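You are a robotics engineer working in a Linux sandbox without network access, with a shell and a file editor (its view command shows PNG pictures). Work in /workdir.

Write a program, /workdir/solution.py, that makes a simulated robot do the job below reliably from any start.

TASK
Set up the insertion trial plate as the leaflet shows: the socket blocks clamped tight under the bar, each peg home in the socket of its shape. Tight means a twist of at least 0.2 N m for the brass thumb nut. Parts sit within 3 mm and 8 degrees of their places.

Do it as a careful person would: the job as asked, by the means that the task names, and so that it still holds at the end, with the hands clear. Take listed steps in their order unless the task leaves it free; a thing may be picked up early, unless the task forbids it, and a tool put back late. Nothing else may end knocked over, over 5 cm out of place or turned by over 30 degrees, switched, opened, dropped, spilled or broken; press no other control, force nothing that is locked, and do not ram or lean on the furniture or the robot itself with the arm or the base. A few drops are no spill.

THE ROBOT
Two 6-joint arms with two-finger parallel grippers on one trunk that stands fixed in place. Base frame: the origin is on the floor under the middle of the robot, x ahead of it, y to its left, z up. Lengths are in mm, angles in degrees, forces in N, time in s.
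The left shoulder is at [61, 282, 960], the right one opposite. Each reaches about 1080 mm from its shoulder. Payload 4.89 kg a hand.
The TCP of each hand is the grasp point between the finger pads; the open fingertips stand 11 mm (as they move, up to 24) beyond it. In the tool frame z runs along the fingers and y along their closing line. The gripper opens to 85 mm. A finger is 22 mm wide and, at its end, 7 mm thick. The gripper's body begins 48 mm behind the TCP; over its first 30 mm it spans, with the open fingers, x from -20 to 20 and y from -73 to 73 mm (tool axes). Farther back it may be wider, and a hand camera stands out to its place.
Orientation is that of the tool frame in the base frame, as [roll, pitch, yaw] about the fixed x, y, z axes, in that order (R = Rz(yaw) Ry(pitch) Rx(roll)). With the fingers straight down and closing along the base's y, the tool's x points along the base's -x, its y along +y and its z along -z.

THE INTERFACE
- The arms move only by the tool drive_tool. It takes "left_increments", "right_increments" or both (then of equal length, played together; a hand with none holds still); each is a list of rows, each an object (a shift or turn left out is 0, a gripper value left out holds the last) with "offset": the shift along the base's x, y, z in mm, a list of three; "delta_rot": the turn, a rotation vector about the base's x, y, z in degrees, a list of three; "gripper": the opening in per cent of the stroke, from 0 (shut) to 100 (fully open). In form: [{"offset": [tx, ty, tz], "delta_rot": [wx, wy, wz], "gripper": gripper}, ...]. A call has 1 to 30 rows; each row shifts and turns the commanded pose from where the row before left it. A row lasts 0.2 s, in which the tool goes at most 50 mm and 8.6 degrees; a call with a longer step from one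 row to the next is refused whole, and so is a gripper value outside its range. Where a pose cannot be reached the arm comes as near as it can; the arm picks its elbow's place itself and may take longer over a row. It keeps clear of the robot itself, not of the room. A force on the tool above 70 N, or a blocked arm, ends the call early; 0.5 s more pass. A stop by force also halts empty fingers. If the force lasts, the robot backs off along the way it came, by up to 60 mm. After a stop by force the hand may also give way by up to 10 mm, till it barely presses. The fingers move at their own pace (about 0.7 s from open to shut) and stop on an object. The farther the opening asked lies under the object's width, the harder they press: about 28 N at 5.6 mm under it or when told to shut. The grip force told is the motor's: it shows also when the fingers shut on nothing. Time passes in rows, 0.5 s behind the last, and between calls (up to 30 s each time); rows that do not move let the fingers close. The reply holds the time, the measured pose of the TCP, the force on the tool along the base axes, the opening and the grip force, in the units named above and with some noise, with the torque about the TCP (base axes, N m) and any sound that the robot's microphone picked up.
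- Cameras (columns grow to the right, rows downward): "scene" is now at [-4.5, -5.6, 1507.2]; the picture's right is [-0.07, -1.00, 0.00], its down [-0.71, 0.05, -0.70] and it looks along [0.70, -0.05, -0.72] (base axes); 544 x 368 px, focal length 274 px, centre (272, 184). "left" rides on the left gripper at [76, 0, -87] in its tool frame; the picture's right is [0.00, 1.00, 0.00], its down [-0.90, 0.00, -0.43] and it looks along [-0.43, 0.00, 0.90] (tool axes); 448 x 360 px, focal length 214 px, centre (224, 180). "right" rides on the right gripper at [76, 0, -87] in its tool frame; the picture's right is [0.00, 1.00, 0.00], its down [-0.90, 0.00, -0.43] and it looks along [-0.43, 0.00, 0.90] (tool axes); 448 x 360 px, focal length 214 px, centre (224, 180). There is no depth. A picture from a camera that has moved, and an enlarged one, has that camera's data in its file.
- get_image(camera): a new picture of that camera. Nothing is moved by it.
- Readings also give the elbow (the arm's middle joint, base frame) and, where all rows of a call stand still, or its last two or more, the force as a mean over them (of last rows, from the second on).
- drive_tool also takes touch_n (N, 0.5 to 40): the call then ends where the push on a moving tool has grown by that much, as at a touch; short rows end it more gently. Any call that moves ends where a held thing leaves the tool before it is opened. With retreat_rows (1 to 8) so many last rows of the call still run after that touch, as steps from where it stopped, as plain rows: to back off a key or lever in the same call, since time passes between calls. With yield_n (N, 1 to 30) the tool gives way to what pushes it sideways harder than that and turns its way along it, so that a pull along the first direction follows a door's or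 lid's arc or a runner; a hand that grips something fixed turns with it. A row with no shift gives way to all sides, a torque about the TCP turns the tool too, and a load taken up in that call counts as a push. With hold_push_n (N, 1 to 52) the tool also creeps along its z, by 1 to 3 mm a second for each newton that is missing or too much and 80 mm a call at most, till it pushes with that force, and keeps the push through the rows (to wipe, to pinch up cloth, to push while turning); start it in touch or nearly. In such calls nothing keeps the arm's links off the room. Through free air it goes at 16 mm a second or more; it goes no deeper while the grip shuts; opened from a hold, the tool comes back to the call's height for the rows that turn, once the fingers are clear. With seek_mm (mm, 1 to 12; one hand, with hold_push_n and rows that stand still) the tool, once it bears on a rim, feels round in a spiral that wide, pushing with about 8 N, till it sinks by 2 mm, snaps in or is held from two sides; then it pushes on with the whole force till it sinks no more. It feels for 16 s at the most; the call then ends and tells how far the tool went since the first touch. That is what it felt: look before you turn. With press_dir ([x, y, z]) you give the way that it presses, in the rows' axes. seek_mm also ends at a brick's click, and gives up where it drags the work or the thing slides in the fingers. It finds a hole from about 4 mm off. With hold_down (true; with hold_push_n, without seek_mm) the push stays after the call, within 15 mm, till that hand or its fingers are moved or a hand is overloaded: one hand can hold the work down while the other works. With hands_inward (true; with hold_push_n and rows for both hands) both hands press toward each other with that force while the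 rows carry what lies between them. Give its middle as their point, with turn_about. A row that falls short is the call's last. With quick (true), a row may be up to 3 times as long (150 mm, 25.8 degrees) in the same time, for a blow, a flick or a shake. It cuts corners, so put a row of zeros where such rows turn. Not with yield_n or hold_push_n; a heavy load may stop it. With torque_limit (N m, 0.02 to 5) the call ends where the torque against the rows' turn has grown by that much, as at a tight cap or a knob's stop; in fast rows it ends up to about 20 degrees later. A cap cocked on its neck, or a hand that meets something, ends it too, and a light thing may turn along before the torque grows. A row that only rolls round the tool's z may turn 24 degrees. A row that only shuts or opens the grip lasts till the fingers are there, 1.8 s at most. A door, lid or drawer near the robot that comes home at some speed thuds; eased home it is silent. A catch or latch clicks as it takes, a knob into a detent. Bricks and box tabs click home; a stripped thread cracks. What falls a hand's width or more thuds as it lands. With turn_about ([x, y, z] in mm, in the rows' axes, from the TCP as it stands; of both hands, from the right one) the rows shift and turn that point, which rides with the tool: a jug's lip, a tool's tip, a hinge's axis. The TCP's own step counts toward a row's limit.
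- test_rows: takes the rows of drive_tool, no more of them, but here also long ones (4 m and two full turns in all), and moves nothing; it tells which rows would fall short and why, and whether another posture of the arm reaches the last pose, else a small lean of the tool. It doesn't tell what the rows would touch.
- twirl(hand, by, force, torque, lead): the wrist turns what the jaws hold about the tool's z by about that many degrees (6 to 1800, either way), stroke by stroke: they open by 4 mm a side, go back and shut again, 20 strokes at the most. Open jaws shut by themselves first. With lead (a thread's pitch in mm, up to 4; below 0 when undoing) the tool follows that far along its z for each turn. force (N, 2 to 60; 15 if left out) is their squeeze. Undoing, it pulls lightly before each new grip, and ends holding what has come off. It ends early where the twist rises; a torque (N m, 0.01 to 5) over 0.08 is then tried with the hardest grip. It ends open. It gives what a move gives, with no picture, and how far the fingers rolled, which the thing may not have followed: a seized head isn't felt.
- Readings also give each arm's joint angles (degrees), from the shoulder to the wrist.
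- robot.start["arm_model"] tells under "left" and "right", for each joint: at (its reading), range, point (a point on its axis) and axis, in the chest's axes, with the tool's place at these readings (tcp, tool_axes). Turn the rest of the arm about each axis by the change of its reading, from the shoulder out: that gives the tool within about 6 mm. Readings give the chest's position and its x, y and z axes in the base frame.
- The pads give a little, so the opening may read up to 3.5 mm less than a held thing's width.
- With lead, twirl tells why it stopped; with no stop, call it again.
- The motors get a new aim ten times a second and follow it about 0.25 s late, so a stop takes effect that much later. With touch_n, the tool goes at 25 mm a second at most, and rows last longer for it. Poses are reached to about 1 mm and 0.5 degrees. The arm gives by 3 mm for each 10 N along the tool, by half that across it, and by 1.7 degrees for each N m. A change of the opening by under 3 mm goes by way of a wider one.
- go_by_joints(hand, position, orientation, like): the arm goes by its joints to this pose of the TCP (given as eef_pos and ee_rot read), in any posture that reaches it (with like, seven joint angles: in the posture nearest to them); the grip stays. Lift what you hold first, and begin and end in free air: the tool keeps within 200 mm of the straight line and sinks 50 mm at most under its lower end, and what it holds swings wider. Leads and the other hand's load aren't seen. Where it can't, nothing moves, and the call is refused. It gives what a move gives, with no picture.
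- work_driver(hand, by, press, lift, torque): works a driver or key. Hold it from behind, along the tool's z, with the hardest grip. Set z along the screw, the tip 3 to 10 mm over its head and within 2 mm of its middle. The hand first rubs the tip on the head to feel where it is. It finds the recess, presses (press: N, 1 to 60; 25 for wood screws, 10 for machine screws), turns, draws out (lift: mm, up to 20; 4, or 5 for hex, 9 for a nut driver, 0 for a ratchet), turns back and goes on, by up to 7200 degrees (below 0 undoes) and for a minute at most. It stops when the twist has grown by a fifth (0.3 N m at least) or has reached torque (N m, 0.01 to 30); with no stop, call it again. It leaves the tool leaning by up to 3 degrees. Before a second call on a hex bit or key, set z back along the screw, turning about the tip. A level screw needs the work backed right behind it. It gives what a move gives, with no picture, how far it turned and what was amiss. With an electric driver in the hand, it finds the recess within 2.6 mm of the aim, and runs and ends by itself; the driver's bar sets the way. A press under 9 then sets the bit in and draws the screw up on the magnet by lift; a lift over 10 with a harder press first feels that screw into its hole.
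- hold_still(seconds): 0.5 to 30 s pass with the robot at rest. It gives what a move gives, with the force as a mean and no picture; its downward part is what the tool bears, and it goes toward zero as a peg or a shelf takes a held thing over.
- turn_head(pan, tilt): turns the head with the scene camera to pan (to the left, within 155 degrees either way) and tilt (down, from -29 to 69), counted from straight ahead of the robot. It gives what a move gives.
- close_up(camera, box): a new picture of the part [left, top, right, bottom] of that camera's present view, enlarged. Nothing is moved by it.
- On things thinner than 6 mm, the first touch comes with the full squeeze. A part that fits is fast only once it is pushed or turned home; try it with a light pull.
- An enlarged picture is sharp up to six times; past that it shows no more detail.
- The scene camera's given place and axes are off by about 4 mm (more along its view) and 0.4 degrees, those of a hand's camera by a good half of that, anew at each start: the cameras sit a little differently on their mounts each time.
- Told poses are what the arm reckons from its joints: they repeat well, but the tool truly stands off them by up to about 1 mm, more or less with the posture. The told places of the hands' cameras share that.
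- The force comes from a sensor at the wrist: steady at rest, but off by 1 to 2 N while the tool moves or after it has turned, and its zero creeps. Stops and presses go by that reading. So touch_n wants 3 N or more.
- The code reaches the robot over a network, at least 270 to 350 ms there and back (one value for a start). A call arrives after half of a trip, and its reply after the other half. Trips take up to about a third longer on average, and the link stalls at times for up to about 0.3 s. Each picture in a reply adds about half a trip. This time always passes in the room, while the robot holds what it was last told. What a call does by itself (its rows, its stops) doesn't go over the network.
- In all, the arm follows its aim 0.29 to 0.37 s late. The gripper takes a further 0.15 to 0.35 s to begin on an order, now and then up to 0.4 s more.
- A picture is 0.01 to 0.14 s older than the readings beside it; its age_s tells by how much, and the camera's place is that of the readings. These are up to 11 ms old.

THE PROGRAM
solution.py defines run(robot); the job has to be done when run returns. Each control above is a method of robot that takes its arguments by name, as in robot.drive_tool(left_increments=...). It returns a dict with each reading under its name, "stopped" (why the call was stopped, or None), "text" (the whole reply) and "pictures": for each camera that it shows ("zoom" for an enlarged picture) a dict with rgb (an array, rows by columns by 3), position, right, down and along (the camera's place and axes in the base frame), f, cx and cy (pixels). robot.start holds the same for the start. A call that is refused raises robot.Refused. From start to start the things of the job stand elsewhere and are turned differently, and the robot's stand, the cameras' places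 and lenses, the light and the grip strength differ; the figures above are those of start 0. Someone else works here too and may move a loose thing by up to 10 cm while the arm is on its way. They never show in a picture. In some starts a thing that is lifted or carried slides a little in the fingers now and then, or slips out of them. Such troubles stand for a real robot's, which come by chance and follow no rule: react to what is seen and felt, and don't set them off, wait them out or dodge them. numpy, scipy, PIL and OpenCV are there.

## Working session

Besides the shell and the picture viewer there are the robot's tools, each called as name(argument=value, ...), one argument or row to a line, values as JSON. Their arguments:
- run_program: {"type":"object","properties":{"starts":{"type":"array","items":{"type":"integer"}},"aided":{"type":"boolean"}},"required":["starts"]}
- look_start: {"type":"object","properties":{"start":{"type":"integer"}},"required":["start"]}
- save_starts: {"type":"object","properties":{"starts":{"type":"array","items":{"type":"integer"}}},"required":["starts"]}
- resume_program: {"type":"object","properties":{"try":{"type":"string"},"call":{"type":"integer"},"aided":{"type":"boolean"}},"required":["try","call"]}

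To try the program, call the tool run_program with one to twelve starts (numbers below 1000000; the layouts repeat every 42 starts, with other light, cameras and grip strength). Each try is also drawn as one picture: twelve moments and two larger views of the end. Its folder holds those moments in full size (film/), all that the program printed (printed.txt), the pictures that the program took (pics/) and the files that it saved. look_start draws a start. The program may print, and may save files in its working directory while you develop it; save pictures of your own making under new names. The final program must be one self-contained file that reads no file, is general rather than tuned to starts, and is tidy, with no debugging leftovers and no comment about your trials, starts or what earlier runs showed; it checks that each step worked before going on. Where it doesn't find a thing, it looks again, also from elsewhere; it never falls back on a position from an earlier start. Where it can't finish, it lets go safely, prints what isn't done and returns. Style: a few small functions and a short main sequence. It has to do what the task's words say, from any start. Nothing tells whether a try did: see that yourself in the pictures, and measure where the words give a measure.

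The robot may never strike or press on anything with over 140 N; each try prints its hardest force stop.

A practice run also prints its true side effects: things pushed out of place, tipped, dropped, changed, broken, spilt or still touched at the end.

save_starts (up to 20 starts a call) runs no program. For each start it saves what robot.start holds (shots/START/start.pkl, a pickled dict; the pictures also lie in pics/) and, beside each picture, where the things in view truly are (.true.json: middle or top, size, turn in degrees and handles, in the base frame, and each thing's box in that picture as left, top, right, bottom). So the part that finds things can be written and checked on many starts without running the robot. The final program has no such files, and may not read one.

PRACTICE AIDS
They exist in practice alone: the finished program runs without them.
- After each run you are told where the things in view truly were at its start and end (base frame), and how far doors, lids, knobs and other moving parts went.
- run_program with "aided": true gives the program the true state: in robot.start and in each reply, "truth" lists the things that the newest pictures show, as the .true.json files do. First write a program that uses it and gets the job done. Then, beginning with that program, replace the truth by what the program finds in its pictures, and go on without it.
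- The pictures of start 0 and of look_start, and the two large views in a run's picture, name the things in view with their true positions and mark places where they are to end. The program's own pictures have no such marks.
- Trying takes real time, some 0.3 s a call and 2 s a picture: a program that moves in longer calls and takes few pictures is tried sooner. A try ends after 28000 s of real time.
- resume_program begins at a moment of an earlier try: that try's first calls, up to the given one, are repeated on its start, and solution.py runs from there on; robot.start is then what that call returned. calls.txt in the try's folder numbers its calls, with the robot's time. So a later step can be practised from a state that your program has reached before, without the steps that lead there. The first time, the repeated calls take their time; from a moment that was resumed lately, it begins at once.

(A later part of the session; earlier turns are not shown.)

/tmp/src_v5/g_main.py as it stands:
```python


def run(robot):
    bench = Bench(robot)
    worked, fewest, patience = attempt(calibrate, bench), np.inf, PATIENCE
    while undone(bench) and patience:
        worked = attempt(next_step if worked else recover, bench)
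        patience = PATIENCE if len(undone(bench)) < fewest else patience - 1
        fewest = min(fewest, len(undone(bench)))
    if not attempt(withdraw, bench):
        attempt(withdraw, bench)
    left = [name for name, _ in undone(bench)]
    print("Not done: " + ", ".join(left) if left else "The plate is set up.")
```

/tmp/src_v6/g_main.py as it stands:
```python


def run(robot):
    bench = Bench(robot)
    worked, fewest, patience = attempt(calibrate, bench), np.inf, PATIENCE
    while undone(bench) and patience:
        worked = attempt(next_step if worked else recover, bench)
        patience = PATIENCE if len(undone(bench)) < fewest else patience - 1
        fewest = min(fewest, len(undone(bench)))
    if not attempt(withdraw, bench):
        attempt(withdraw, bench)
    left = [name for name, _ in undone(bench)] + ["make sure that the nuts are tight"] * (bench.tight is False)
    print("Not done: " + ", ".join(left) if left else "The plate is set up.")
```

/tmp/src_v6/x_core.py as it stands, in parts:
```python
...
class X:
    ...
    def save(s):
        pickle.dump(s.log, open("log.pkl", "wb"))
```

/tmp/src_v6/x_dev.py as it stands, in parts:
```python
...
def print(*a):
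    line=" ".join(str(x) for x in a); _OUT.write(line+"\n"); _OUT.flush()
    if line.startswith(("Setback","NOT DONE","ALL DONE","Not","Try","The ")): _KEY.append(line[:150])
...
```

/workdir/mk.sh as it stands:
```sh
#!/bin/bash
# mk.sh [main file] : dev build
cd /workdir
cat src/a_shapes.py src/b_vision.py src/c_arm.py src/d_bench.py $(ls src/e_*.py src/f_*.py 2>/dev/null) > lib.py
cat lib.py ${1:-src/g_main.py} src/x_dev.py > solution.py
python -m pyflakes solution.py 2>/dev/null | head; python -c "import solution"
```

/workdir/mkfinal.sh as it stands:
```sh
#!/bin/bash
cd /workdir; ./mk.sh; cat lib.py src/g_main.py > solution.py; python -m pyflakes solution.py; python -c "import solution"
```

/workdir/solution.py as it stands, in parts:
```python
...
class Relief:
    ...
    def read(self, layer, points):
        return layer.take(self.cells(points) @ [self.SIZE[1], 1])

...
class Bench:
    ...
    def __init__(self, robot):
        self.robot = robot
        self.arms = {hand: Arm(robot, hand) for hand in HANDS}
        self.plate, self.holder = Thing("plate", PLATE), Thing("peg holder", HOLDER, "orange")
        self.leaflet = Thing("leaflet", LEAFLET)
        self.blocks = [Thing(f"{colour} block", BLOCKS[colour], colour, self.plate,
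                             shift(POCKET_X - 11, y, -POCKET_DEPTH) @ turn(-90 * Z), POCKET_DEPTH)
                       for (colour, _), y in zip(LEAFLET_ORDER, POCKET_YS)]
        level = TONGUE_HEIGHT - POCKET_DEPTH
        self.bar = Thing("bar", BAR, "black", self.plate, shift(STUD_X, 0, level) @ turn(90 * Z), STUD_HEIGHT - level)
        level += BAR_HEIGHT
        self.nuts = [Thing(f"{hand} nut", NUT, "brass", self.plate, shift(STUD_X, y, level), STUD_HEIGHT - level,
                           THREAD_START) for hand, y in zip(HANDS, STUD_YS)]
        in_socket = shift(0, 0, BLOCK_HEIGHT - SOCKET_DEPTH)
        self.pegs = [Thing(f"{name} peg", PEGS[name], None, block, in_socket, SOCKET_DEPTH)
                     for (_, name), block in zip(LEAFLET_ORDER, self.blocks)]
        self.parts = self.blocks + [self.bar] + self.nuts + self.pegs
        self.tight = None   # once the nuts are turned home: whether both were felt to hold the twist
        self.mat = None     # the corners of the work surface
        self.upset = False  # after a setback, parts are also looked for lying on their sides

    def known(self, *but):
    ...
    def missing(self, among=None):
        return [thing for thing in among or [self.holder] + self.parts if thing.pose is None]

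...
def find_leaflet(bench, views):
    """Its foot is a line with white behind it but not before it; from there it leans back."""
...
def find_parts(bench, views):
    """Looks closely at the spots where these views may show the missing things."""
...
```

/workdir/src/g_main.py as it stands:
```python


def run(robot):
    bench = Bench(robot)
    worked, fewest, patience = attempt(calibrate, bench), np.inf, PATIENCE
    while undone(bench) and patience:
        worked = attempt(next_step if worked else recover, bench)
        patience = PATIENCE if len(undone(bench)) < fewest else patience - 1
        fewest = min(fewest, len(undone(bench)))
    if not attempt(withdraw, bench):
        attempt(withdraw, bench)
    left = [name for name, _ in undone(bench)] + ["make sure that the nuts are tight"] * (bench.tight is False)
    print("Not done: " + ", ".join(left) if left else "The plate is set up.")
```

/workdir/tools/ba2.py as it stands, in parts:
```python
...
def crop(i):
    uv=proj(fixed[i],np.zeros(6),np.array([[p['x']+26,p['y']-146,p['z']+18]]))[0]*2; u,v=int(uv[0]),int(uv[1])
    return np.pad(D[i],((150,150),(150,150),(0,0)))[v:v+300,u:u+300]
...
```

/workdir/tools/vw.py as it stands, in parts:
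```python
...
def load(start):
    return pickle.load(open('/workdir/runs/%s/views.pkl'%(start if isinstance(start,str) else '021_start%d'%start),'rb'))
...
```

```bash
cd /workdir; ls runs/030_start21 runs/030_start21/film; ls runs/030_start21/pics | tail -8; sed -n 1,215p solution.py
```

```text
runs/030_start21:
calls.txt
film
film.png
pics
printed.txt
solution.py

runs/030_start21/film:
00_0s.png
01_34s.png
02_82s.png
03_155s.png
04_242s.png
05_349s.png
06_487s.png
07_676s.png
08_960s.png
09_1186s.png
10_1389s.png
11_1584s.png
512_zoom.json
512_zoom.png
516_zoom.json
516_zoom.png
518_zoom.json
518_zoom.png
524_zoom.json
524_zoom.png
"""Sets up the insertion trial plate: socket blocks, clamp bar, thumb nuts, pegs.

Parts are found by matching the edges of their models to pictures: roughly with
the head camera, then closely with a hand camera. Lengths are in mm, angles in
degrees; a pose is a 4 x 4 matrix in the base frame.
"""
from dataclasses import dataclass, field
from functools import cache, cached_property
from itertools import product
from operator import itemgetter

import cv2
import numpy as np
from scipy.spatial.transform import Rotation

# ------------------------------------------------------------------ poses

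X, Y, Z = np.eye(3)


def shift(*offset):
    pose = np.eye(4)
    pose[:3, 3] = np.ravel(offset)
    return pose


def turn(rotvec):
    pose = np.eye(4)
    pose[:3, :3] = Rotation.from_rotvec(rotvec, degrees=True).as_matrix()
    return pose


def frame(origin, y_axis, z_axis):
    pose = shift(origin)
    pose[:3, :3] = np.column_stack([np.cross(y_axis, z_axis), y_axis, z_axis])
    return pose


def apply(pose, points):
    return np.asarray(points) @ pose[:3, :3].T + pose[:3, 3]


def raised(pose, height):
    return shift(0, 0, height) @ pose


def turn_about(pose, rotvec, point):
    return shift(point) @ turn(rotvec) @ shift(-np.asarray(point)) @ pose


def rotvec_between(start, end):
    return Rotation.from_matrix(end[:3, :3] @ start[:3, :3].T).as_rotvec(degrees=True)


def angle_between(start, end):
    return np.linalg.norm(rotvec_between(start, end))


def unit(vectors):
    return vectors / np.maximum(np.linalg.norm(vectors, axis=-1, keepdims=True), 1e-9)


def grid(*axes):
    return np.stack(np.meshgrid(*axes, indexing="ij"), -1).reshape(-1, len(axes))


def span(half, step):
    return np.arange(-int(half / step), int(half / step) + 1) * float(step)


inv, first = np.linalg.inv, itemgetter(0)

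# ------------------------------------------------------------------ models


def rectangle(x0, x1, y0, y1):
    return np.array([(x0, y0), (x1, y0), (x1, y1), (x0, y1)], float)


def arc(x, y, radius, start, end, pieces):
    angles = np.radians(np.linspace(start, end, pieces + 1))
    return np.column_stack([x + radius * np.cos(angles), y + radius * np.sin(angles)])


def circle(x, y, radius, pieces=24):
    return arc(x, y, radius / np.cos(np.pi / pieces), 0, 360, pieces)[:-1]


def side_normals(outline):
    along = unit(np.roll(outline, -1, 0) - outline)
    return np.column_stack([along[:, 1], -along[:, 0], np.zeros(len(outline))])


def grown(outline, by):
    after = side_normals(outline)[:, :2]
    before = np.roll(after, 1, 0)
    return outline + by * (before + after) / (1 + (before * after).sum(1, keepdims=True))


def edge(start, end, face_a, face_b, step, smooth=False):
    """Samples of an edge: point, direction, the normals of its two faces, smoothness."""
    start, end = np.array(start, float), np.array(end, float)
    count = max(1, round(np.linalg.norm(end - start) / step))
    points = start + np.outer((np.arange(count) + 0.5) / count, end - start)
    return np.column_stack([points, np.tile([*unit(end - start), *face_a, *face_b, smooth], (count, 1))])


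def rim(outline, z, step, up=1, inner=0, outer=0):
    """A level loop of edges; inner and outer tell how far the faces beside it lean outward."""
    def face(side, lean):
        return np.sin(np.radians(lean)) * side + np.cos(np.radians(lean)) * up * Z
    return np.vstack([edge([*a, z], [*b, z], face(side, inner), face(side, outer), step)
                      for a, b, side in zip(outline, np.roll(outline, -1, 0), side_normals(outline))])


def prism_edges(outline, z0, z1, step, chamfer=0.0):
    sides = side_normals(outline)
    edges = [edge([*corner, z0 + chamfer], [*corner, z1 - chamfer], a, b, 1.5 * step, a @ b > 0.8)
             for corner, a, b in zip(outline, np.roll(sides, 1, 0), sides)]
    for z, up in ((z0, -1), (z1, 1)):
        edges.append(rim(outline, z - up * chamfer, step, up, 45 if chamfer else 0, 90))
        if chamfer:
            edges.append(rim(grown(outline, -chamfer), z, step, up, 0, 45))
    return np.vstack(edges)


class Prism:
    """A convex solid between two heights."""

    def __init__(self, outline, z0, z1):
        sides = side_normals(outline)
        self.normals = np.vstack([sides, Z, -Z])
        self.limits = np.append((sides[:, :2] * outline).sum(1), [z1, -z0])
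        self.corners = np.array([[*corner, z] for z in (z0, z1) for corner in outline])

    def distance(self, points):
        return (points @ self.normals.T - self.limits).max(-1)

    def crossing(self, starts, ends, skin=0.0):
        """The shares of the way from each start to its end at which that line enters and leaves it."""
        room = self.limits - skin - starts @ self.normals.T
        rate = (ends - starts) @ self.normals.T + 1e-9
        return np.where(rate < 0, room / rate, 0).max(-1).clip(0), np.where(rate > 0, room / rate, 1).min(-1)


@dataclass(eq=False)
class Shape:
    edges: np.ndarray
    solids: list
    grips: list = field(default_factory=list)   # (point, closing direction, width)
    twins: list = field(default_factory=lambda: [np.eye(4)])   # turns that leave it the same
    fallen: list = field(default_factory=list)  # turns that lay it on another face
    rough_grips: list = field(default_factory=list)     # only good for moving it on the table
    pockets: list = field(default_factory=list)         # (outline, height of the floor)

    @property
    def corners(self):
        return np.vstack([solid.corners for solid in self.solids])

    @cached_property
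    def hull(self):
        """Some points all over it."""
        return np.vstack([self.corners, self.edges[::len(self.edges) // 80 + 1, :3]])

    def middle(self, pose):
        corners = apply(pose, self.corners)
        return (corners.min(0) + corners.max(0)) / 2

    def radius(self, pose):
        """How far it spreads around its middle, seen from above."""
        return np.linalg.norm((apply(pose, self.corners) - self.middle(pose))[:, :2], axis=1).max()

    def symmetry(self, pose):
        """How often it looks the same in a full turn about the vertical."""
        return sum((pose @ twin @ inv(pose))[2, 2] > 0.99 for twin in self.twins)

    def is_upright(self, pose):
        return any((pose @ twin)[2, 2] > 0.98 for twin in self.twins)

    def nearest_twin(self, pose, like):
        return min((pose @ twin for twin in self.twins), key=lambda twin: angle_between(twin, like))

    def usual_twin(self, pose):
        """The twin that lies most nearly upright, or in one of the fallen attitudes."""
        ups = np.array([Z] + [attitude[2, :3] for attitude in self.fallen])
        return max((pose @ twin for twin in self.twins), key=lambda twin: (ups @ twin[2, :3]).max())

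    def resting(self, attitude):
        """The pose, turned by attitude, with the middle over the origin and the foot at z = 0."""
        corners = apply(attitude, self.corners)
        low, high = corners.min(0), corners.max(0)
        return shift(-(low[0] + high[0]) / 2, -(low[1] + high[1]) / 2, -low[2]) @ attitude

    @cached_property
    def propped(self):
        """Turns that tilt it every way in which it may lie against something, about 20 degrees apart."""
        ups, length = [], np.ptp(self.corners, axis=0)
        for polar in range(0, 181, 20):
            ring = circle(0, 0, 1, max(4, round(18 * np.sin(np.radians(polar)) / 4) * 4))
            for way in unit(ring):
                attitude = turn(polar * np.append(way, 0))
                if (abs(attitude[2, :3]) @ length < 100 and
                        all((up @ twin)[2, :3] @ attitude[2, :3] < 0.98 for up in ups for twin in self.twins)):
                    ups.append(attitude)
        return ups


TABLE_Z = 740.0
PLATE_HEIGHT, POCKET_DEPTH = 12.0, 6.0
POCKET_YS, POCKET_X = (96, 32, -32, -96), 4.0
STUD_YS, STUD_X, STUD_HEIGHT = (146, -146), 27.0, 35.0
BLOCK_HEIGHT, TONGUE_HEIGHT, SOCKET_DEPTH = 34.0, 14.0, 26.0
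BAR_HEIGHT, NUT_HEIGHT, NUT_WIDTH, PEG_LENGTH = 12.0, 15.0, 25, 60.0
THREAD_PITCH, THREAD_START = 1.0, 5.9   # a nut meets the thread this far above the bar
GAP = 5.0   # between each open finger and the part
```

View /workdir/runs/030_start21/film.png

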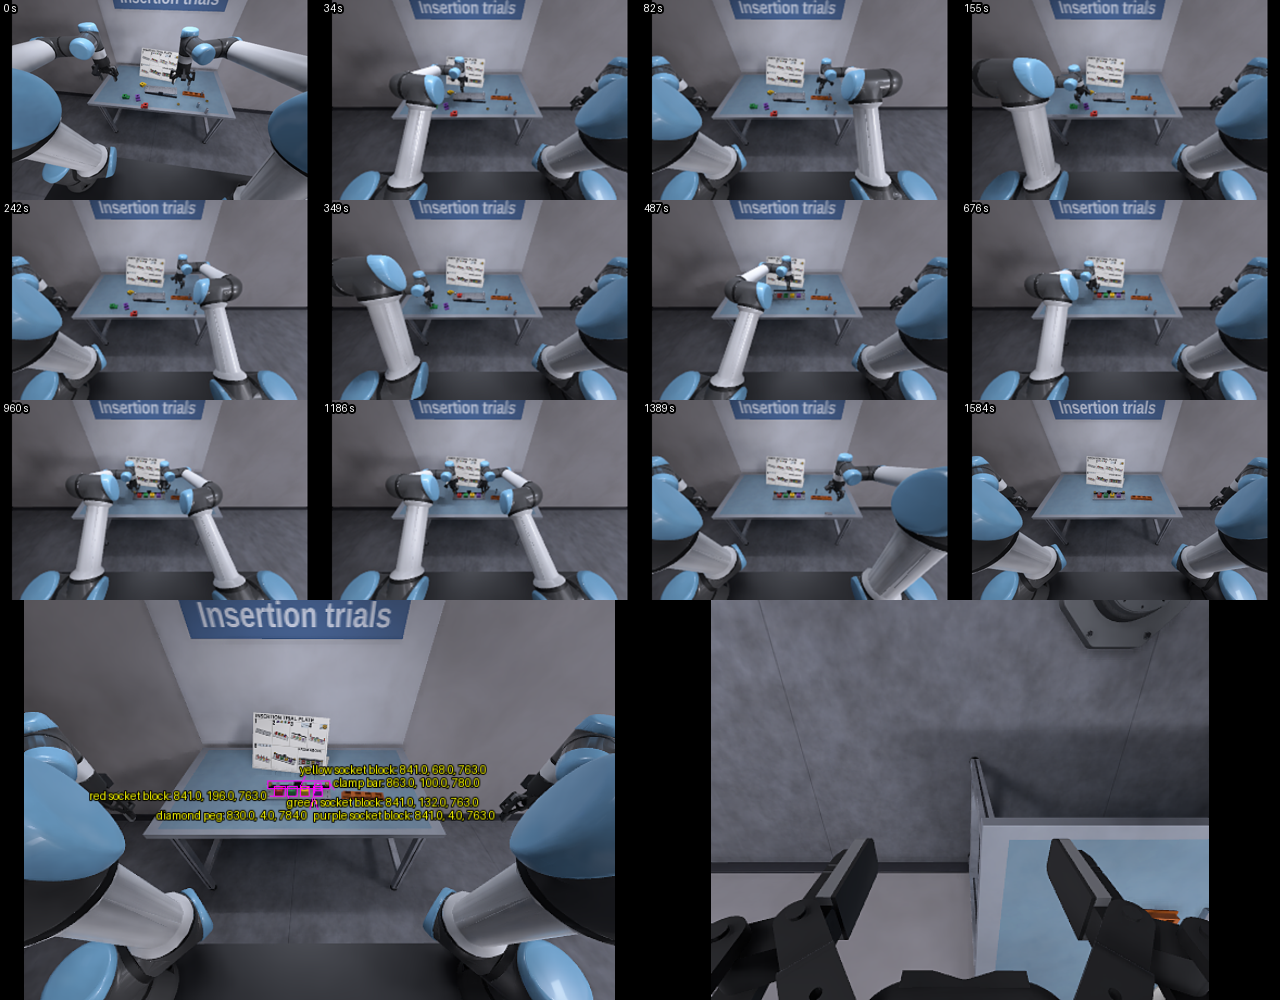

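```bash
cd /workdir && sed -n 215,300p solution.py; cat tools/sheet.py; tail -32 runs/030_start21/calls.txt | cut -c1-150
```

```text
GAP = 5.0   # between each open finger and the part
HALF_TURN = turn(180 * Z)
SECTIONS = {
    "arch": np.vstack([[(-8.5, -9), (8.5, -9)], arc(0, 0.5, 8.5, 0, 180, 8)]),
    "oval": np.vstack([arc(6, 0, 6, -90, 90, 6), arc(-6, 0, 6, 90, 270, 6)]),
    "keystone": np.array([(-6, -8), (6, -8), (11, 8), (-11, 8)], float),
    "diamond": np.array([(14, 0), (0, 10), (-14, 0), (0, -10)], float),
}
LEAFLET_ORDER = (("red", "arch"), ("green", "oval"), ("yellow", "keystone"), ("purple", "diamond"))


def plate_shape():
    """Its origin is the middle of the top face; the studs stand on the +x side."""
    outline = rectangle(-49, 49, -162, 162)
    pockets = [rectangle(POCKET_X - 32.45, POCKET_X + 32.45, y - 21.45, y + 21.45) for y in POCKET_YS]
    edges = [rim(loop, 0, 3) for loop in [outline] + pockets]
    edges += [rim(circle(x, y, 4, 12), 0, 3) for x in (-1, -35) for y in STUD_YS]
    edges += [edge([*corner, 6], [*corner, STUD_HEIGHT - 2], a, b, 3, True) for y in STUD_YS
              for ring in [circle(STUD_X, y, 2.98)]
              for corner, a, b in zip(ring, np.roll(side_normals(ring), 1, 0), side_normals(ring))]
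    studs = [Prism(circle(STUD_X, y, 3, 8), 0, STUD_HEIGHT) for y in STUD_YS]
    return Shape(np.vstack(edges), [Prism(outline, -PLATE_HEIGHT, 0)] + studs,
                 pockets=[(pocket, -POCKET_DEPTH) for pocket in pockets])


def block_shape(section):
    """Its origin lies under the socket; the tongue points along +y."""
    tower, tongue = rectangle(-20, 20, -20, 20), rectangle(-20, 20, 20, 42)
    edges = np.vstack([prism_edges(grown(tower, -0.35), 0.5, BLOCK_HEIGHT - 0.1, 3),
                       prism_edges(grown(tongue, -0.4), 0.5, TONGUE_HEIGHT - 0.1, 3)])
    seam = (abs(edges[:, 1] - 20) < 0.5) & (edges[:, 2] < TONGUE_HEIGHT)
    edges = np.vstack([edges[~seam], rim(grown(section, 1.38), BLOCK_HEIGHT, 2)])
    return Shape(edges, [Prism(tower, 0, BLOCK_HEIGHT), Prism(tongue, 0, TONGUE_HEIGHT)],
                 grips=[((0, 0, 22), X, 40), ((0, 0, 24), Y, 40)],
                 fallen=[turn(90 * Y), turn(-90 * Y), turn(90 * X), turn(180 * Y)],
                 rough_grips=[((0, 0, 17), Z, 34), ((0, 11, 8), Y, 62), ((0, 28, 8), X, 40)],
                 pockets=[(grown(section, 1.38), BLOCK_HEIGHT - SOCKET_DEPTH)])


def peg_shape(section):
    sides = side_normals(section)
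    lengths = np.linalg.norm(np.roll(section, -1, 0) - section, axis=1)
    flats = sides[lengths > 8]
    grips = [((0, 0, 48), a, np.ptp(section @ a[:2])) for i, a in enumerate(flats)
             if (flats[i + 1:] @ a < -0.999).any()]
    same = all(np.linalg.norm(section + corner, axis=1).min() < 0.01 for corner in section)
    twins = [np.eye(4), HALF_TURN] if same else [np.eye(4)]
    twins += [shift(0, 0, PEG_LENGTH) @ turn(180 * Y) @ twin for twin in twins]
    faces = [side for side in flats if side[0] > -0.01 and (side[1] > -0.01 or not same)]
    rough_grips = [(across * (width.max() + width.min()) / 2 + z * Z, across, np.ptp(width))
                   for across in np.cross(Z, faces) for width in [section @ across[:2]] for z in (34, 50)]
    rough_grips.append((PEG_LENGTH / 2 * Z, Z, PEG_LENGTH))
    return Shape(prism_edges(section, 0.1, PEG_LENGTH - 0.1, 2, chamfer=1.0), [Prism(section, 0, PEG_LENGTH)],
                 grips, twins, [inv(frame([0, 0, 0], Z, -side)) for side in faces], rough_grips)


def bar_shape():
    beam, handle = rectangle(-158, 158, -7.5, 7.5), rectangle(-22, 22, -7, 7)
    edges = [prism_edges(grown(beam, -0.25), 0.2, BAR_HEIGHT - 0.25, 4),
             prism_edges(grown(handle, -0.3), BAR_HEIGHT, 39.8, 2)]
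    edges += [rim(circle(x, 0, 3.5, 8), BAR_HEIGHT, 3) for x in STUD_YS]
    return Shape(np.vstack(edges), [Prism(beam, 0, BAR_HEIGHT), Prism(handle, BAR_HEIGHT, 40)],
                 grips=[((0, 0, 33), Y, 14)], twins=[np.eye(4), HALF_TURN],
                 fallen=[turn(90 * X)], rough_grips=[((0, 0, 24), X, 44), ((0, 0, 20), Z, 40)])


def nut_shape():
    head, hub = circle(0, 0, 12.4, 32), circle(0, 0, 7.1, 16)
    edges = [prism_edges(head, 5, NUT_HEIGHT, 2.5), prism_edges(hub, 0, 5, 2.5),
             rim(circle(0, 0, 3.8, 16), NUT_HEIGHT, 2), rim(circle(0, 0, 3.8, 16), 0, 2, up=-1)]
    return Shape(np.vstack(edges), [Prism(circle(0, 0, 12.4, 12), 5, NUT_HEIGHT), Prism(circle(0, 0, 7, 8), 0, 5)],
                 grips=[((0, 0, 7.5), X, NUT_WIDTH)], twins=[turn(a * Z) for a in range(0, 360, 30)],
                 fallen=[turn(180 * X), turn(90 * X)], rough_grips=[((0, 0, 7.5), Z, NUT_HEIGHT)])


def holder_shape():
    flange, body = rectangle(-106, 106, -25, 25), rectangle(-100, 100, -20, 20)
    pockets = [rectangle(x - 15, x + 15, -15, 15) for x in (-75, -25, 25, 75)]
    edges = [prism_edges(flange, 0, 3, 6), prism_edges(body, 3, 18, 6)] + [rim(pocket, 18, 6) for pocket in pockets]
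    return Shape(np.vstack(edges), [Prism(flange, 0, 3), Prism(body, 0, 18)], twins=[np.eye(4), HALF_TURN],
                 pockets=[(pocket, 4) for pocket in pockets])


def leaflet_shape():
    """The sheet, with a margin, and the room behind it; the origin is the middle of its foot."""
    outline = rectangle(-6, 150, -222, 222)
import sys
from PIL import Image, ImageDraw
out, cols, scale = sys.argv[1], int(sys.argv[2]), float(sys.argv[3])
fs = sys.argv[4:]
ims=[Image.open(f).convert('RGB') for f in fs]
ims=[i.resize((int(i.width*scale),int(i.height*scale)),Image.LANCZOS) for i in ims]
w=max(i.width for i in ims);h=max(i.height for i in ims)
W=Image.new('RGB',(w*cols,h*((len(ims)+cols-1)//cols)))
for k,i in enumerate(ims):
    ImageDraw.Draw(i).text((2,2),fs[k].split('/')[-1],fill=(255,255,0))
    W.paste(i,((k%cols)*w,(k//cols)*h))
W.save(out)
437 1505.9 s close_up
438 1509.0 s drive_tool
439 1510.8 s drive_tool
440 1514.9 s drive_tool
441 1515.2 s close_up
442 1518.9 s drive_tool
443 1519.2 s close_up
444 1524.0 s drive_tool
445 1526.2 s drive_tool
446 1528.6 s drive_tool
447 1530.7 s drive_tool
448 1532.7 s drive_tool
449 1533.0 s close_up
450 1541.1 s drive_tool
451 1546.2 s drive_tool
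452 1546.5 s close_up
453 1549.2 s drive_tool
454 1551.0 s drive_tool
455 1551.3 s close_up
456 1554.5 s drive_tool
457 1556.1 s drive_tool
458 1559.9 s drive_tool
459 1560.2 s close_up
460 1564.1 s drive_tool
461 1564.5 s close_up
462 1569.2 s drive_tool
463 1571.4 s drive_tool
464 1573.5 s drive_tool
465 1575.5 s drive_tool
466 1577.5 s drive_tool
467 1577.8 s close_up
468 1583.7 s drive_tool
```

```bash
cd /workdir && fs=""; for s in 20 21 22 23 24 25 26 27 28 29 30 31; do f=$(ls runs/030_start$s/pics/*.png | sort -t/ -k4 -n | tail -1); cp $f /tmp/end_$s.png; fs="$fs /tmp/end_$s.png"; done; python tools/sheet.py /tmp/ends.png 4 0.7 $fs; python -c "
from PIL import Image; print(Image.open('/tmp/ends.png').size)"; ls runs/030_start21/pics | wc -l; ls runs/030_start21/pics/*.png | tail -30 | xargs -n1 basename | tr '\n' ' '
```

```text
(1252, 753)
254
430_zoom.png 433_zoom.png 440_zoom.png 442_zoom.png 445_zoom.png 451_zoom.png 453_zoom.png 455_zoom.png 458_zoom.png 460_zoom.png 462_zoom.png 464_zoom.png 466_zoom.png 468_zoom.png 470_zoom.png 473_zoom.png 478_zoom.png 480_zoom.png 485_zoom.png 488_zoom.png 490_zoom.png 493_zoom.png 497_zoom.png 499_zoom.png 505_zoom.png 509_zoom.png 512_zoom.png 516_zoom.png 518_zoom.png 524_zoom.png 
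```

View /tmp/ends.png

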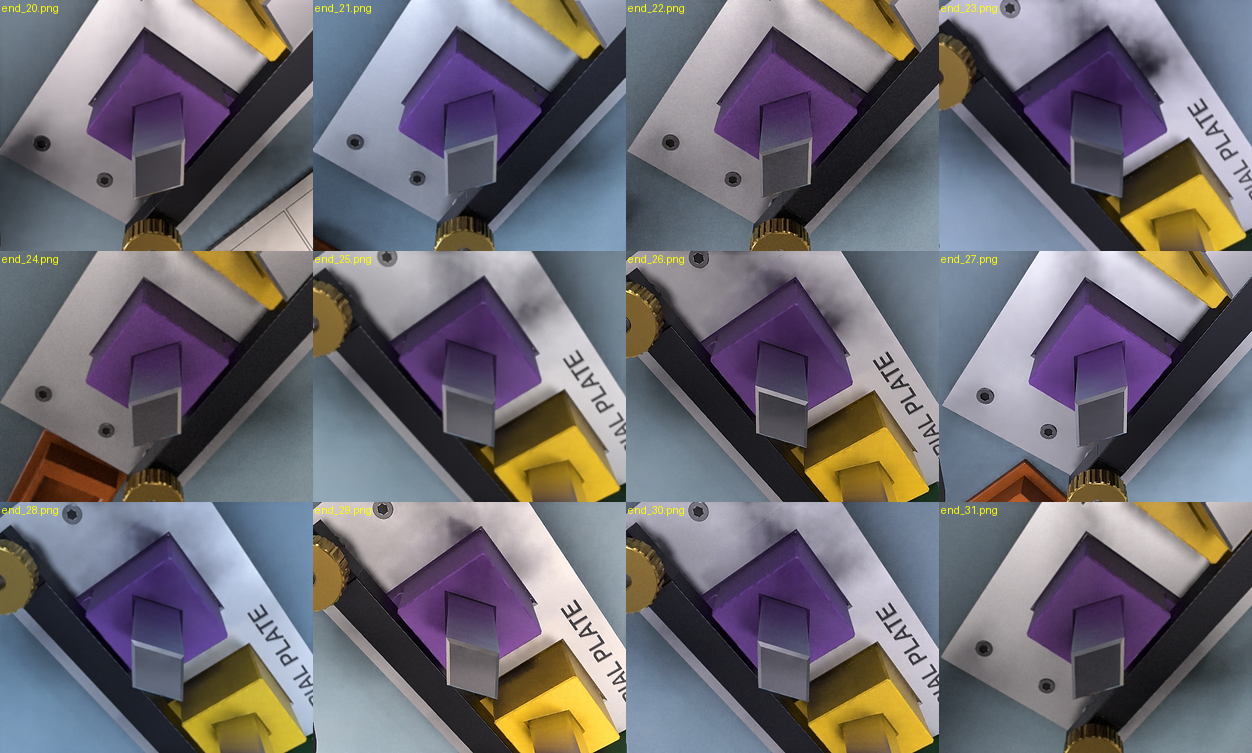

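```bash
cd /workdir && cat runs/030_start21/pics/524_zoom.json | head -c 600; cat > tools/verify.py <<'E'
"""verify.py run start:x:y ...  (x, y = true middle of the red block at the end): last pictures of left nut, arch, oval, keystone"""
import sys, json, glob, numpy as np
from PIL import Image, ImageDraw
run = sys.argv[1]
rows = []
for arg in sys.argv[2:]:
    s, x, y = map(int, arg.split(':'))
    files = sorted(glob.glob(f'runs/{run}_start{s}/pics/*.json'), key=lambda f: int(f.split('/')[-1].split('_')[0]))
    row = []
    for name, p in [('nut', (x + 23, y + 50, 786)), ('arch', (x - 11, y, 790)), ('oval', (x - 11, y - 64, 790)), ('key', (x - 11, y - 128, 790))]:
        for f in reversed(files):
            c = json.load(open(f)); d = np.array(p) - c['position']
            z = d @ c['along']
            if z < 20 or z > 330: continue
            u, v = c['cx'] + c['f'] * (d @ c['right']) / z, c['cy'] + c['f'] * (d @ c['down']) / z
            im = Image.open(f[:-4] + 'png')
            if 0.2 < u / im.width < 0.8 and 0.2 < v / im.height < 0.8:
                r = 42 * c['f'] / z
                im = im.convert('RGB').crop((u - r, v - r, u + r, v + r)).resize((160, 160), Image.LANCZOS)
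                ImageDraw.Draw(im).text((2, 2), f"{s} {name} {f.split('/')[-1][:3]}/{files[-1].split('/')[-1][:3]}", fill=(255, 255, 0))
                row.append(im); break
        else: row.append(Image.new('RGB', (160, 160)))
    rows += row
W = Image.new('RGB', (160 * 8, 160 * ((len(rows) + 7) // 8)))
for k, im in enumerate(rows): W.paste(im, (k % 8 * 160, k // 8 * 160))
W.save('/tmp/verify.png')
E
python tools/verify.py 030 20:841:96 21:841:196 22:841:96 23:841:46 24:841:96 25:891:-54 26:841:196 27:841:-4 28:841:96 29:891:96 30:841:-4 31:841:46
```

```text
{"position": [785.7, 66.1, 936.8], "right": [0.8105, 0.5857, 0.0036], "down": [0.5259, -0.7304, 0.436], "along": [0.2579, -0.3515, -0.9], "f": 640.6, "cx": 221.0, "cy": 174.0, "age_s": 0.054}
```

View /tmp/verify.png

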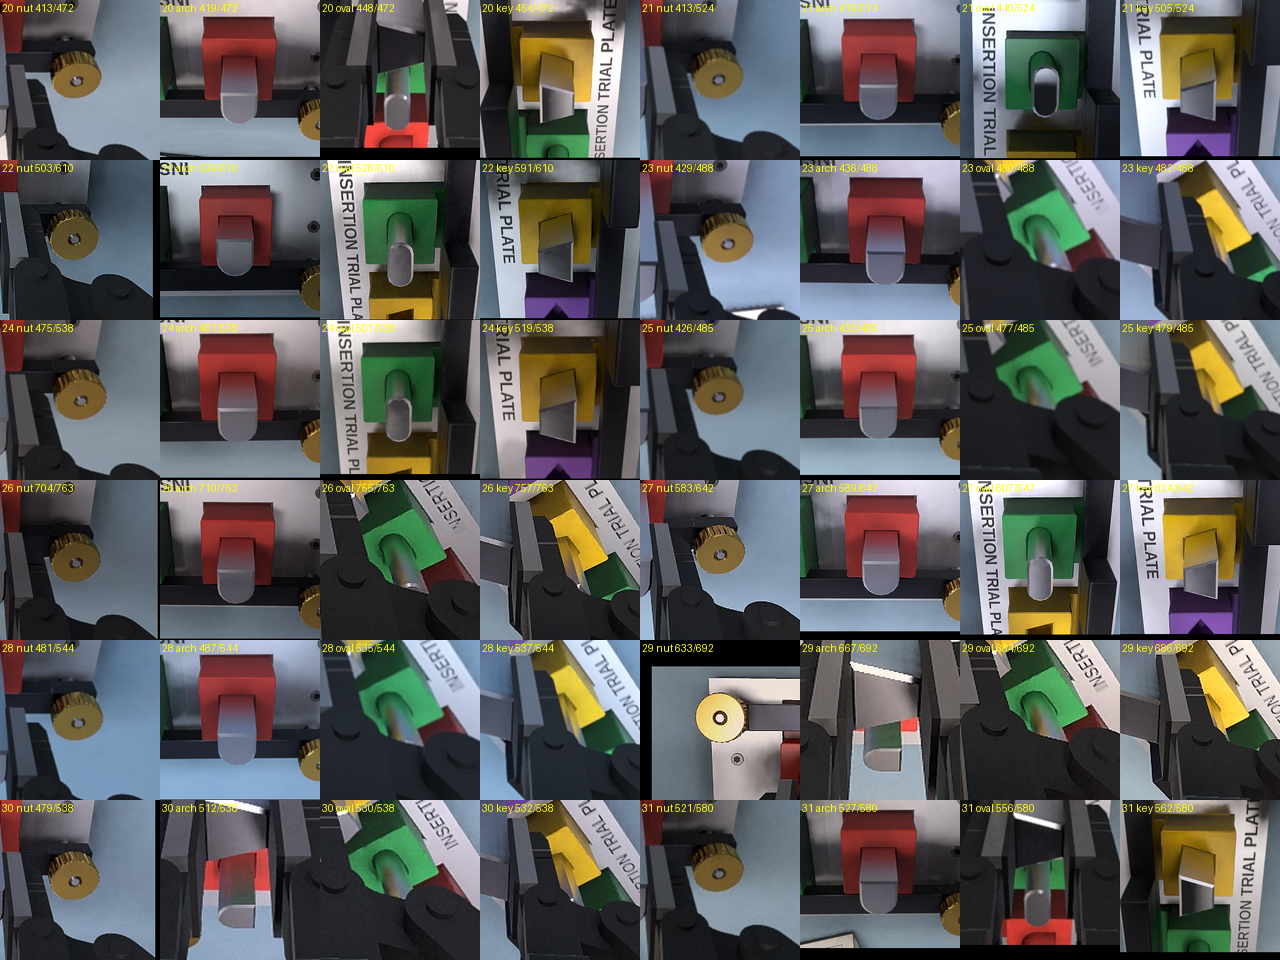

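```bash
cd /workdir && cat > /tmp/near.py <<'E'
import sys, json, glob, numpy as np
from PIL import Image
def near(run, p, maxz=260, lo=0.3):
    out=[]
    for f in sorted(glob.glob(f'runs/{run}/pics/*.json'), key=lambda f: int(f.split('/')[-1].split('_')[0])):
        c = json.load(open(f)); d = np.array(p) - c['position']; z = d @ c['along']
        if z < 20 or z > maxz: continue
        u, v = c['cx'] + c['f'] * (d @ c['right']) / z, c['cy'] + c['f'] * (d @ c['down']) / z
        im = Image.open(f[:-4] + 'png')
        if lo < u / im.width < 1-lo and lo < v / im.height < 1-lo: out.append((f[:-4]+'png', round(c['f']/z,1)))
    return out
if __name__=='__main__':
    print(near(sys.argv[1], list(map(float,sys.argv[2:5]))))
E
python /tmp/near.py 030_start26 794 -100 749
```

```text
[('runs/030_start26/pics/134_zoom.png', np.float64(2.8)), ('runs/030_start26/pics/136_zoom.png', np.float64(2.7)), ('runs/030_start26/pics/208_zoom.png', np.float64(2.9)), ('runs/030_start26/pics/210_zoom.png', np.float64(2.8)), ('runs/030_start26/pics/212_zoom.png', np.float64(2.8)), ('runs/030_start26/pics/543_zoom.png', np.float64(2.8)), ('runs/030_start26/pics/545_zoom.png', np.float64(2.7)), ('runs/030_start26/pics/610_zoom.png', np.float64(2.9)), ('runs/030_start26/pics/612_zoom.png', np.float64(2.8)), ('runs/030_start26/pics/614_zoom.png', np.float64(2.9)), ('runs/030_start26/pics/671_zoom.png', np.float64(3.1)), ('runs/030_start26/pics/673_zoom.png', np.float64(3.1)), ('runs/030_start26/pics/675_zoom.png', np.float64(3.2)), ('runs/030_start26/pics/678_zoom.png', np.float64(3.3)), ('runs/030_start26/pics/681_zoom.png', np.float64(4.1))]
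```

```bash
cd /workdir && P=runs/030_start26/pics; python tools/sheet.py /tmp/s.png 3 0.95 $P/208_zoom.png $P/212_zoom.png $P/681_zoom.png runs/030_start21/pics/505_zoom.png runs/030_start27/pics/624_zoom.png runs/030_start24/pics/519_zoom.png; grep -n "" runs/030_start26/printed.txt; sed -n '/^def inspect/,/^# ---.*plan/p' solution.py | head -90
```

```text
1:Setback: the arch peg isn't to be seen
2:The plate is set up.
def inspect(bench, things, spot):
    """Takes a close look at the spot. The thing that it shows best, if any, gets its pose."""
    size = max(thing.shape.radius(np.eye(4)) for thing in things)
    views = bench.views_of(spot, min(size + 42, 170))
    if views:
        score, pose, thing = identify(bench, things, views, spot)
        if score > GOOD_MATCH:
            thing.pose = thing.shape.usual_twin(pose)


def find_parts(bench, views):
    """Looks closely at the spots where these views may show the missing things."""
    for thing in bench.missing():
        for spot in unclaimed(bench, painted_spots(views, thing), 3)[:4] if thing.paint else []:
            if thing.pose is None:
                inspect(bench, [thing], spot)
    if pegs := bench.missing(bench.pegs):
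        spots = peg_spots(bench, views, [np.eye(4)] + ANY_PEG.fallen * bench.upset)
        for spot in unclaimed(bench, spots, 0)[:len(pegs) + 6]:
            if bench.missing(pegs) and unclaimed(bench, [spot], 0):
                inspect(bench, bench.missing(pegs), spot)


def find_again(bench, thing, views, pose):
    """Looks for a thing at this pose, or pushed a little from there. Returns (match, pose)."""
    reach = 26 if thing in bench.blocks else 14     # a block's tongue may be on another side of its tower
    spots, attitude = spots_around(thing.shape.middle(pose), reach), shift(-pose[:3, 3]) @ pose
    score, pushed = find(thing.shape, views, Relief(bench.known(thing, bench.leaflet)), spots, [attitude])
    return max(settle(thing.shape, views, pose), (score - 0.03, pushed), key=first)


def look_where_last(bench, thing):
    """The thing gets its pose if it is still there, and no other missing peg fits better."""
    views = bench.views_of(thing.shape.middle(thing.last), min(thing.shape.radius(thing.last) + 42, 170), yaws=[0])
    if views:
        bench.explain(views, thing)
        score, pose = find_again(bench, thing, views, thing.last)
        rivals = [peg for peg in bench.missing(bench.pegs) if thing in bench.pegs and peg is not thing]
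        if score > max([1.4 * GOOD_MATCH] + [find_again(bench, peg, views, pose)[0] for peg in rivals]):
            thing.pose = pose


def survey(bench):
    """Finds the missing things: where they last were, else near there, else from the head, else from the hands."""
    lost = [thing for thing in bench.missing() if thing.last is not None and thing.shape.is_upright(thing.last)]
    for thing in sorted(lost, key=lambda thing: thing.last[1, 3]):
        look_where_last(bench, thing)
    for take_views in (near_views, head_views, hand_views):
        views = take_views(bench) if bench.missing(bench.parts) else []
        if views and bench.plate.pose is None:
            find_plate(bench, views)
        if views and bench.plate.pose is not None:
            if take_views is head_views:
                align(views, bench.plate)
            if bench.mat is None:
                find_mat(bench, views)
                find_leaflet(bench, views)
            find_parts(bench, views)

# ------------------------------------------------------------------ choosing grasps

MOVE_COST = 10.0    # of one more picking up and putting down
# The cost of holding a grip's point so far from the fingertips and so far off their middle.
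HOLDS = {(10, 0): 0.0, (4, 0): 0.9, (0, 0): 2.5}
CORNER_HOLDS = {(depth, side * aside): cost for side in (1, -1)
                for depth, aside, cost in ((4, 6, 1.5), (2, 6, 2.0), (2, 8, 2.5), (0, 3.5, 3.0))}


@dataclass(eq=False)
class Grasp:
    tool: np.ndarray    # in the part's frame
    width: float
    cost: float = 0.0

    @cached_property
    def corners(self):
        solids = hand_solids(self.width + 2 * GAP, fingertip(self.width))
        return apply(self.tool, np.vstack([solid.corners for solid in solids]))


@cache
def grasps_of(shape, rough):
    """Each grip of the shape, either way round, at each tilt and hold; with rough, also the less sure ones."""
    grips, holds = (shape.grips + shape.rough_grips, HOLDS | CORNER_HOLDS) if rough else (shape.grips, HOLDS)
    tilts = np.array([4, 8, 12, *range(17, 180, 7)])
    grasps = {}
    for (number, (point, closing, width)), side, tilt in product(enumerate(grips), (1, -1), [0, *tilts, *-tilts, 180]):
        axes = frame(point, side * closing, apply(turn(tilt * closing), X if closing[2] else -Z))
        for (depth, aside), cost in holds.items():
            tool = axes @ shift(aside, 0, depth - fingertip(width))
```

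View /tmp/s.png

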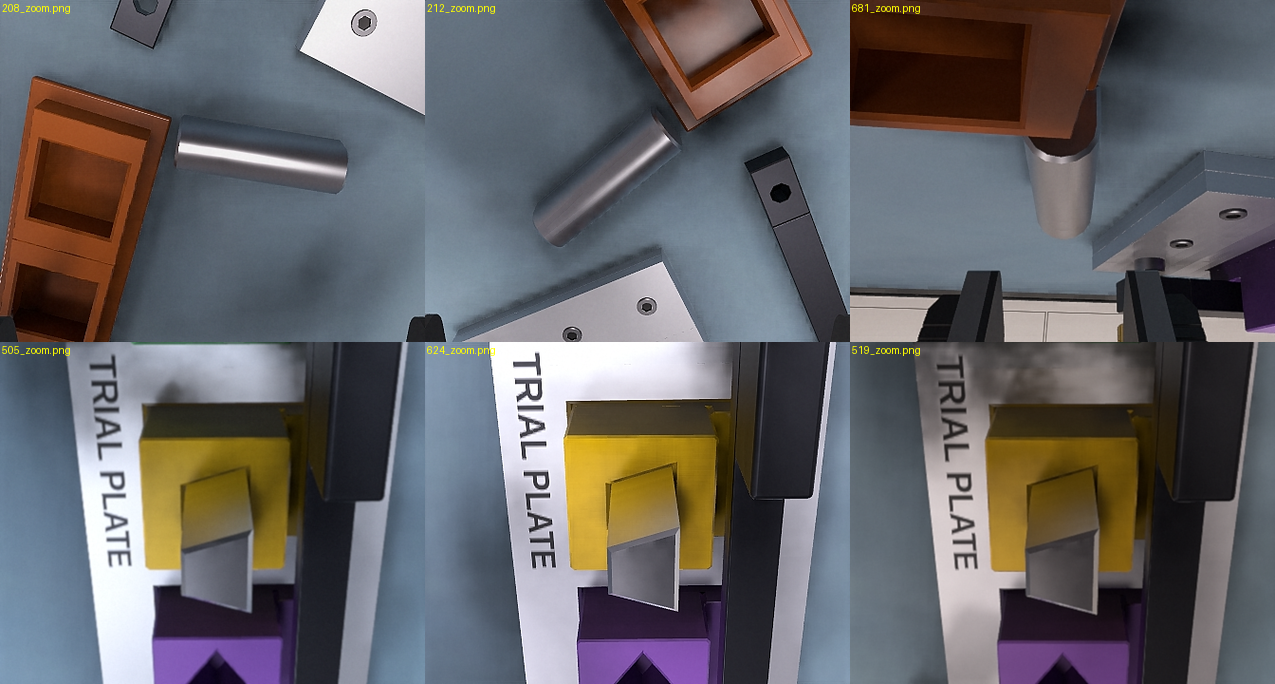

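```bash
cd /workdir && cp -r src /tmp/src_v7 && python - <<'E'
import glob
for f in glob.glob('src/[a-g]_*.py'):
    s=open(f).read(); t=s
    t=t.replace("""                find_leaflet(bench, views)
            find_parts(bench, views)
""","""                find_leaflet(bench, views)
            find_parts(bench, views)
            if bench.missing(bench.parts) and not bench.upset:
                bench.upset = True
                find_parts(bench, views)
""")
    t=t.replace("""        self.upset = False  # after a setback, parts are also looked for lying on their sides
""","""        self.upset = False  # once something is amiss, parts are also looked for lying on their sides
""")
    if t!=s: open(f,'w').write(t); print(f)
E
./mkfinal.sh 2>/dev/null; diff runs/030_start20/solution.py solution.py
```

```text
src/d_bench.py
932c932
<         self.upset = False  # after a setback, parts are also looked for lying on their sides
---
>         self.upset = False  # once something is amiss, parts are also looked for lying on their sides
1223a1224,1226
>             if bench.missing(bench.parts) and not bench.upset:
>                 bench.upset = True
>                 find_parts(bench, views)
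```

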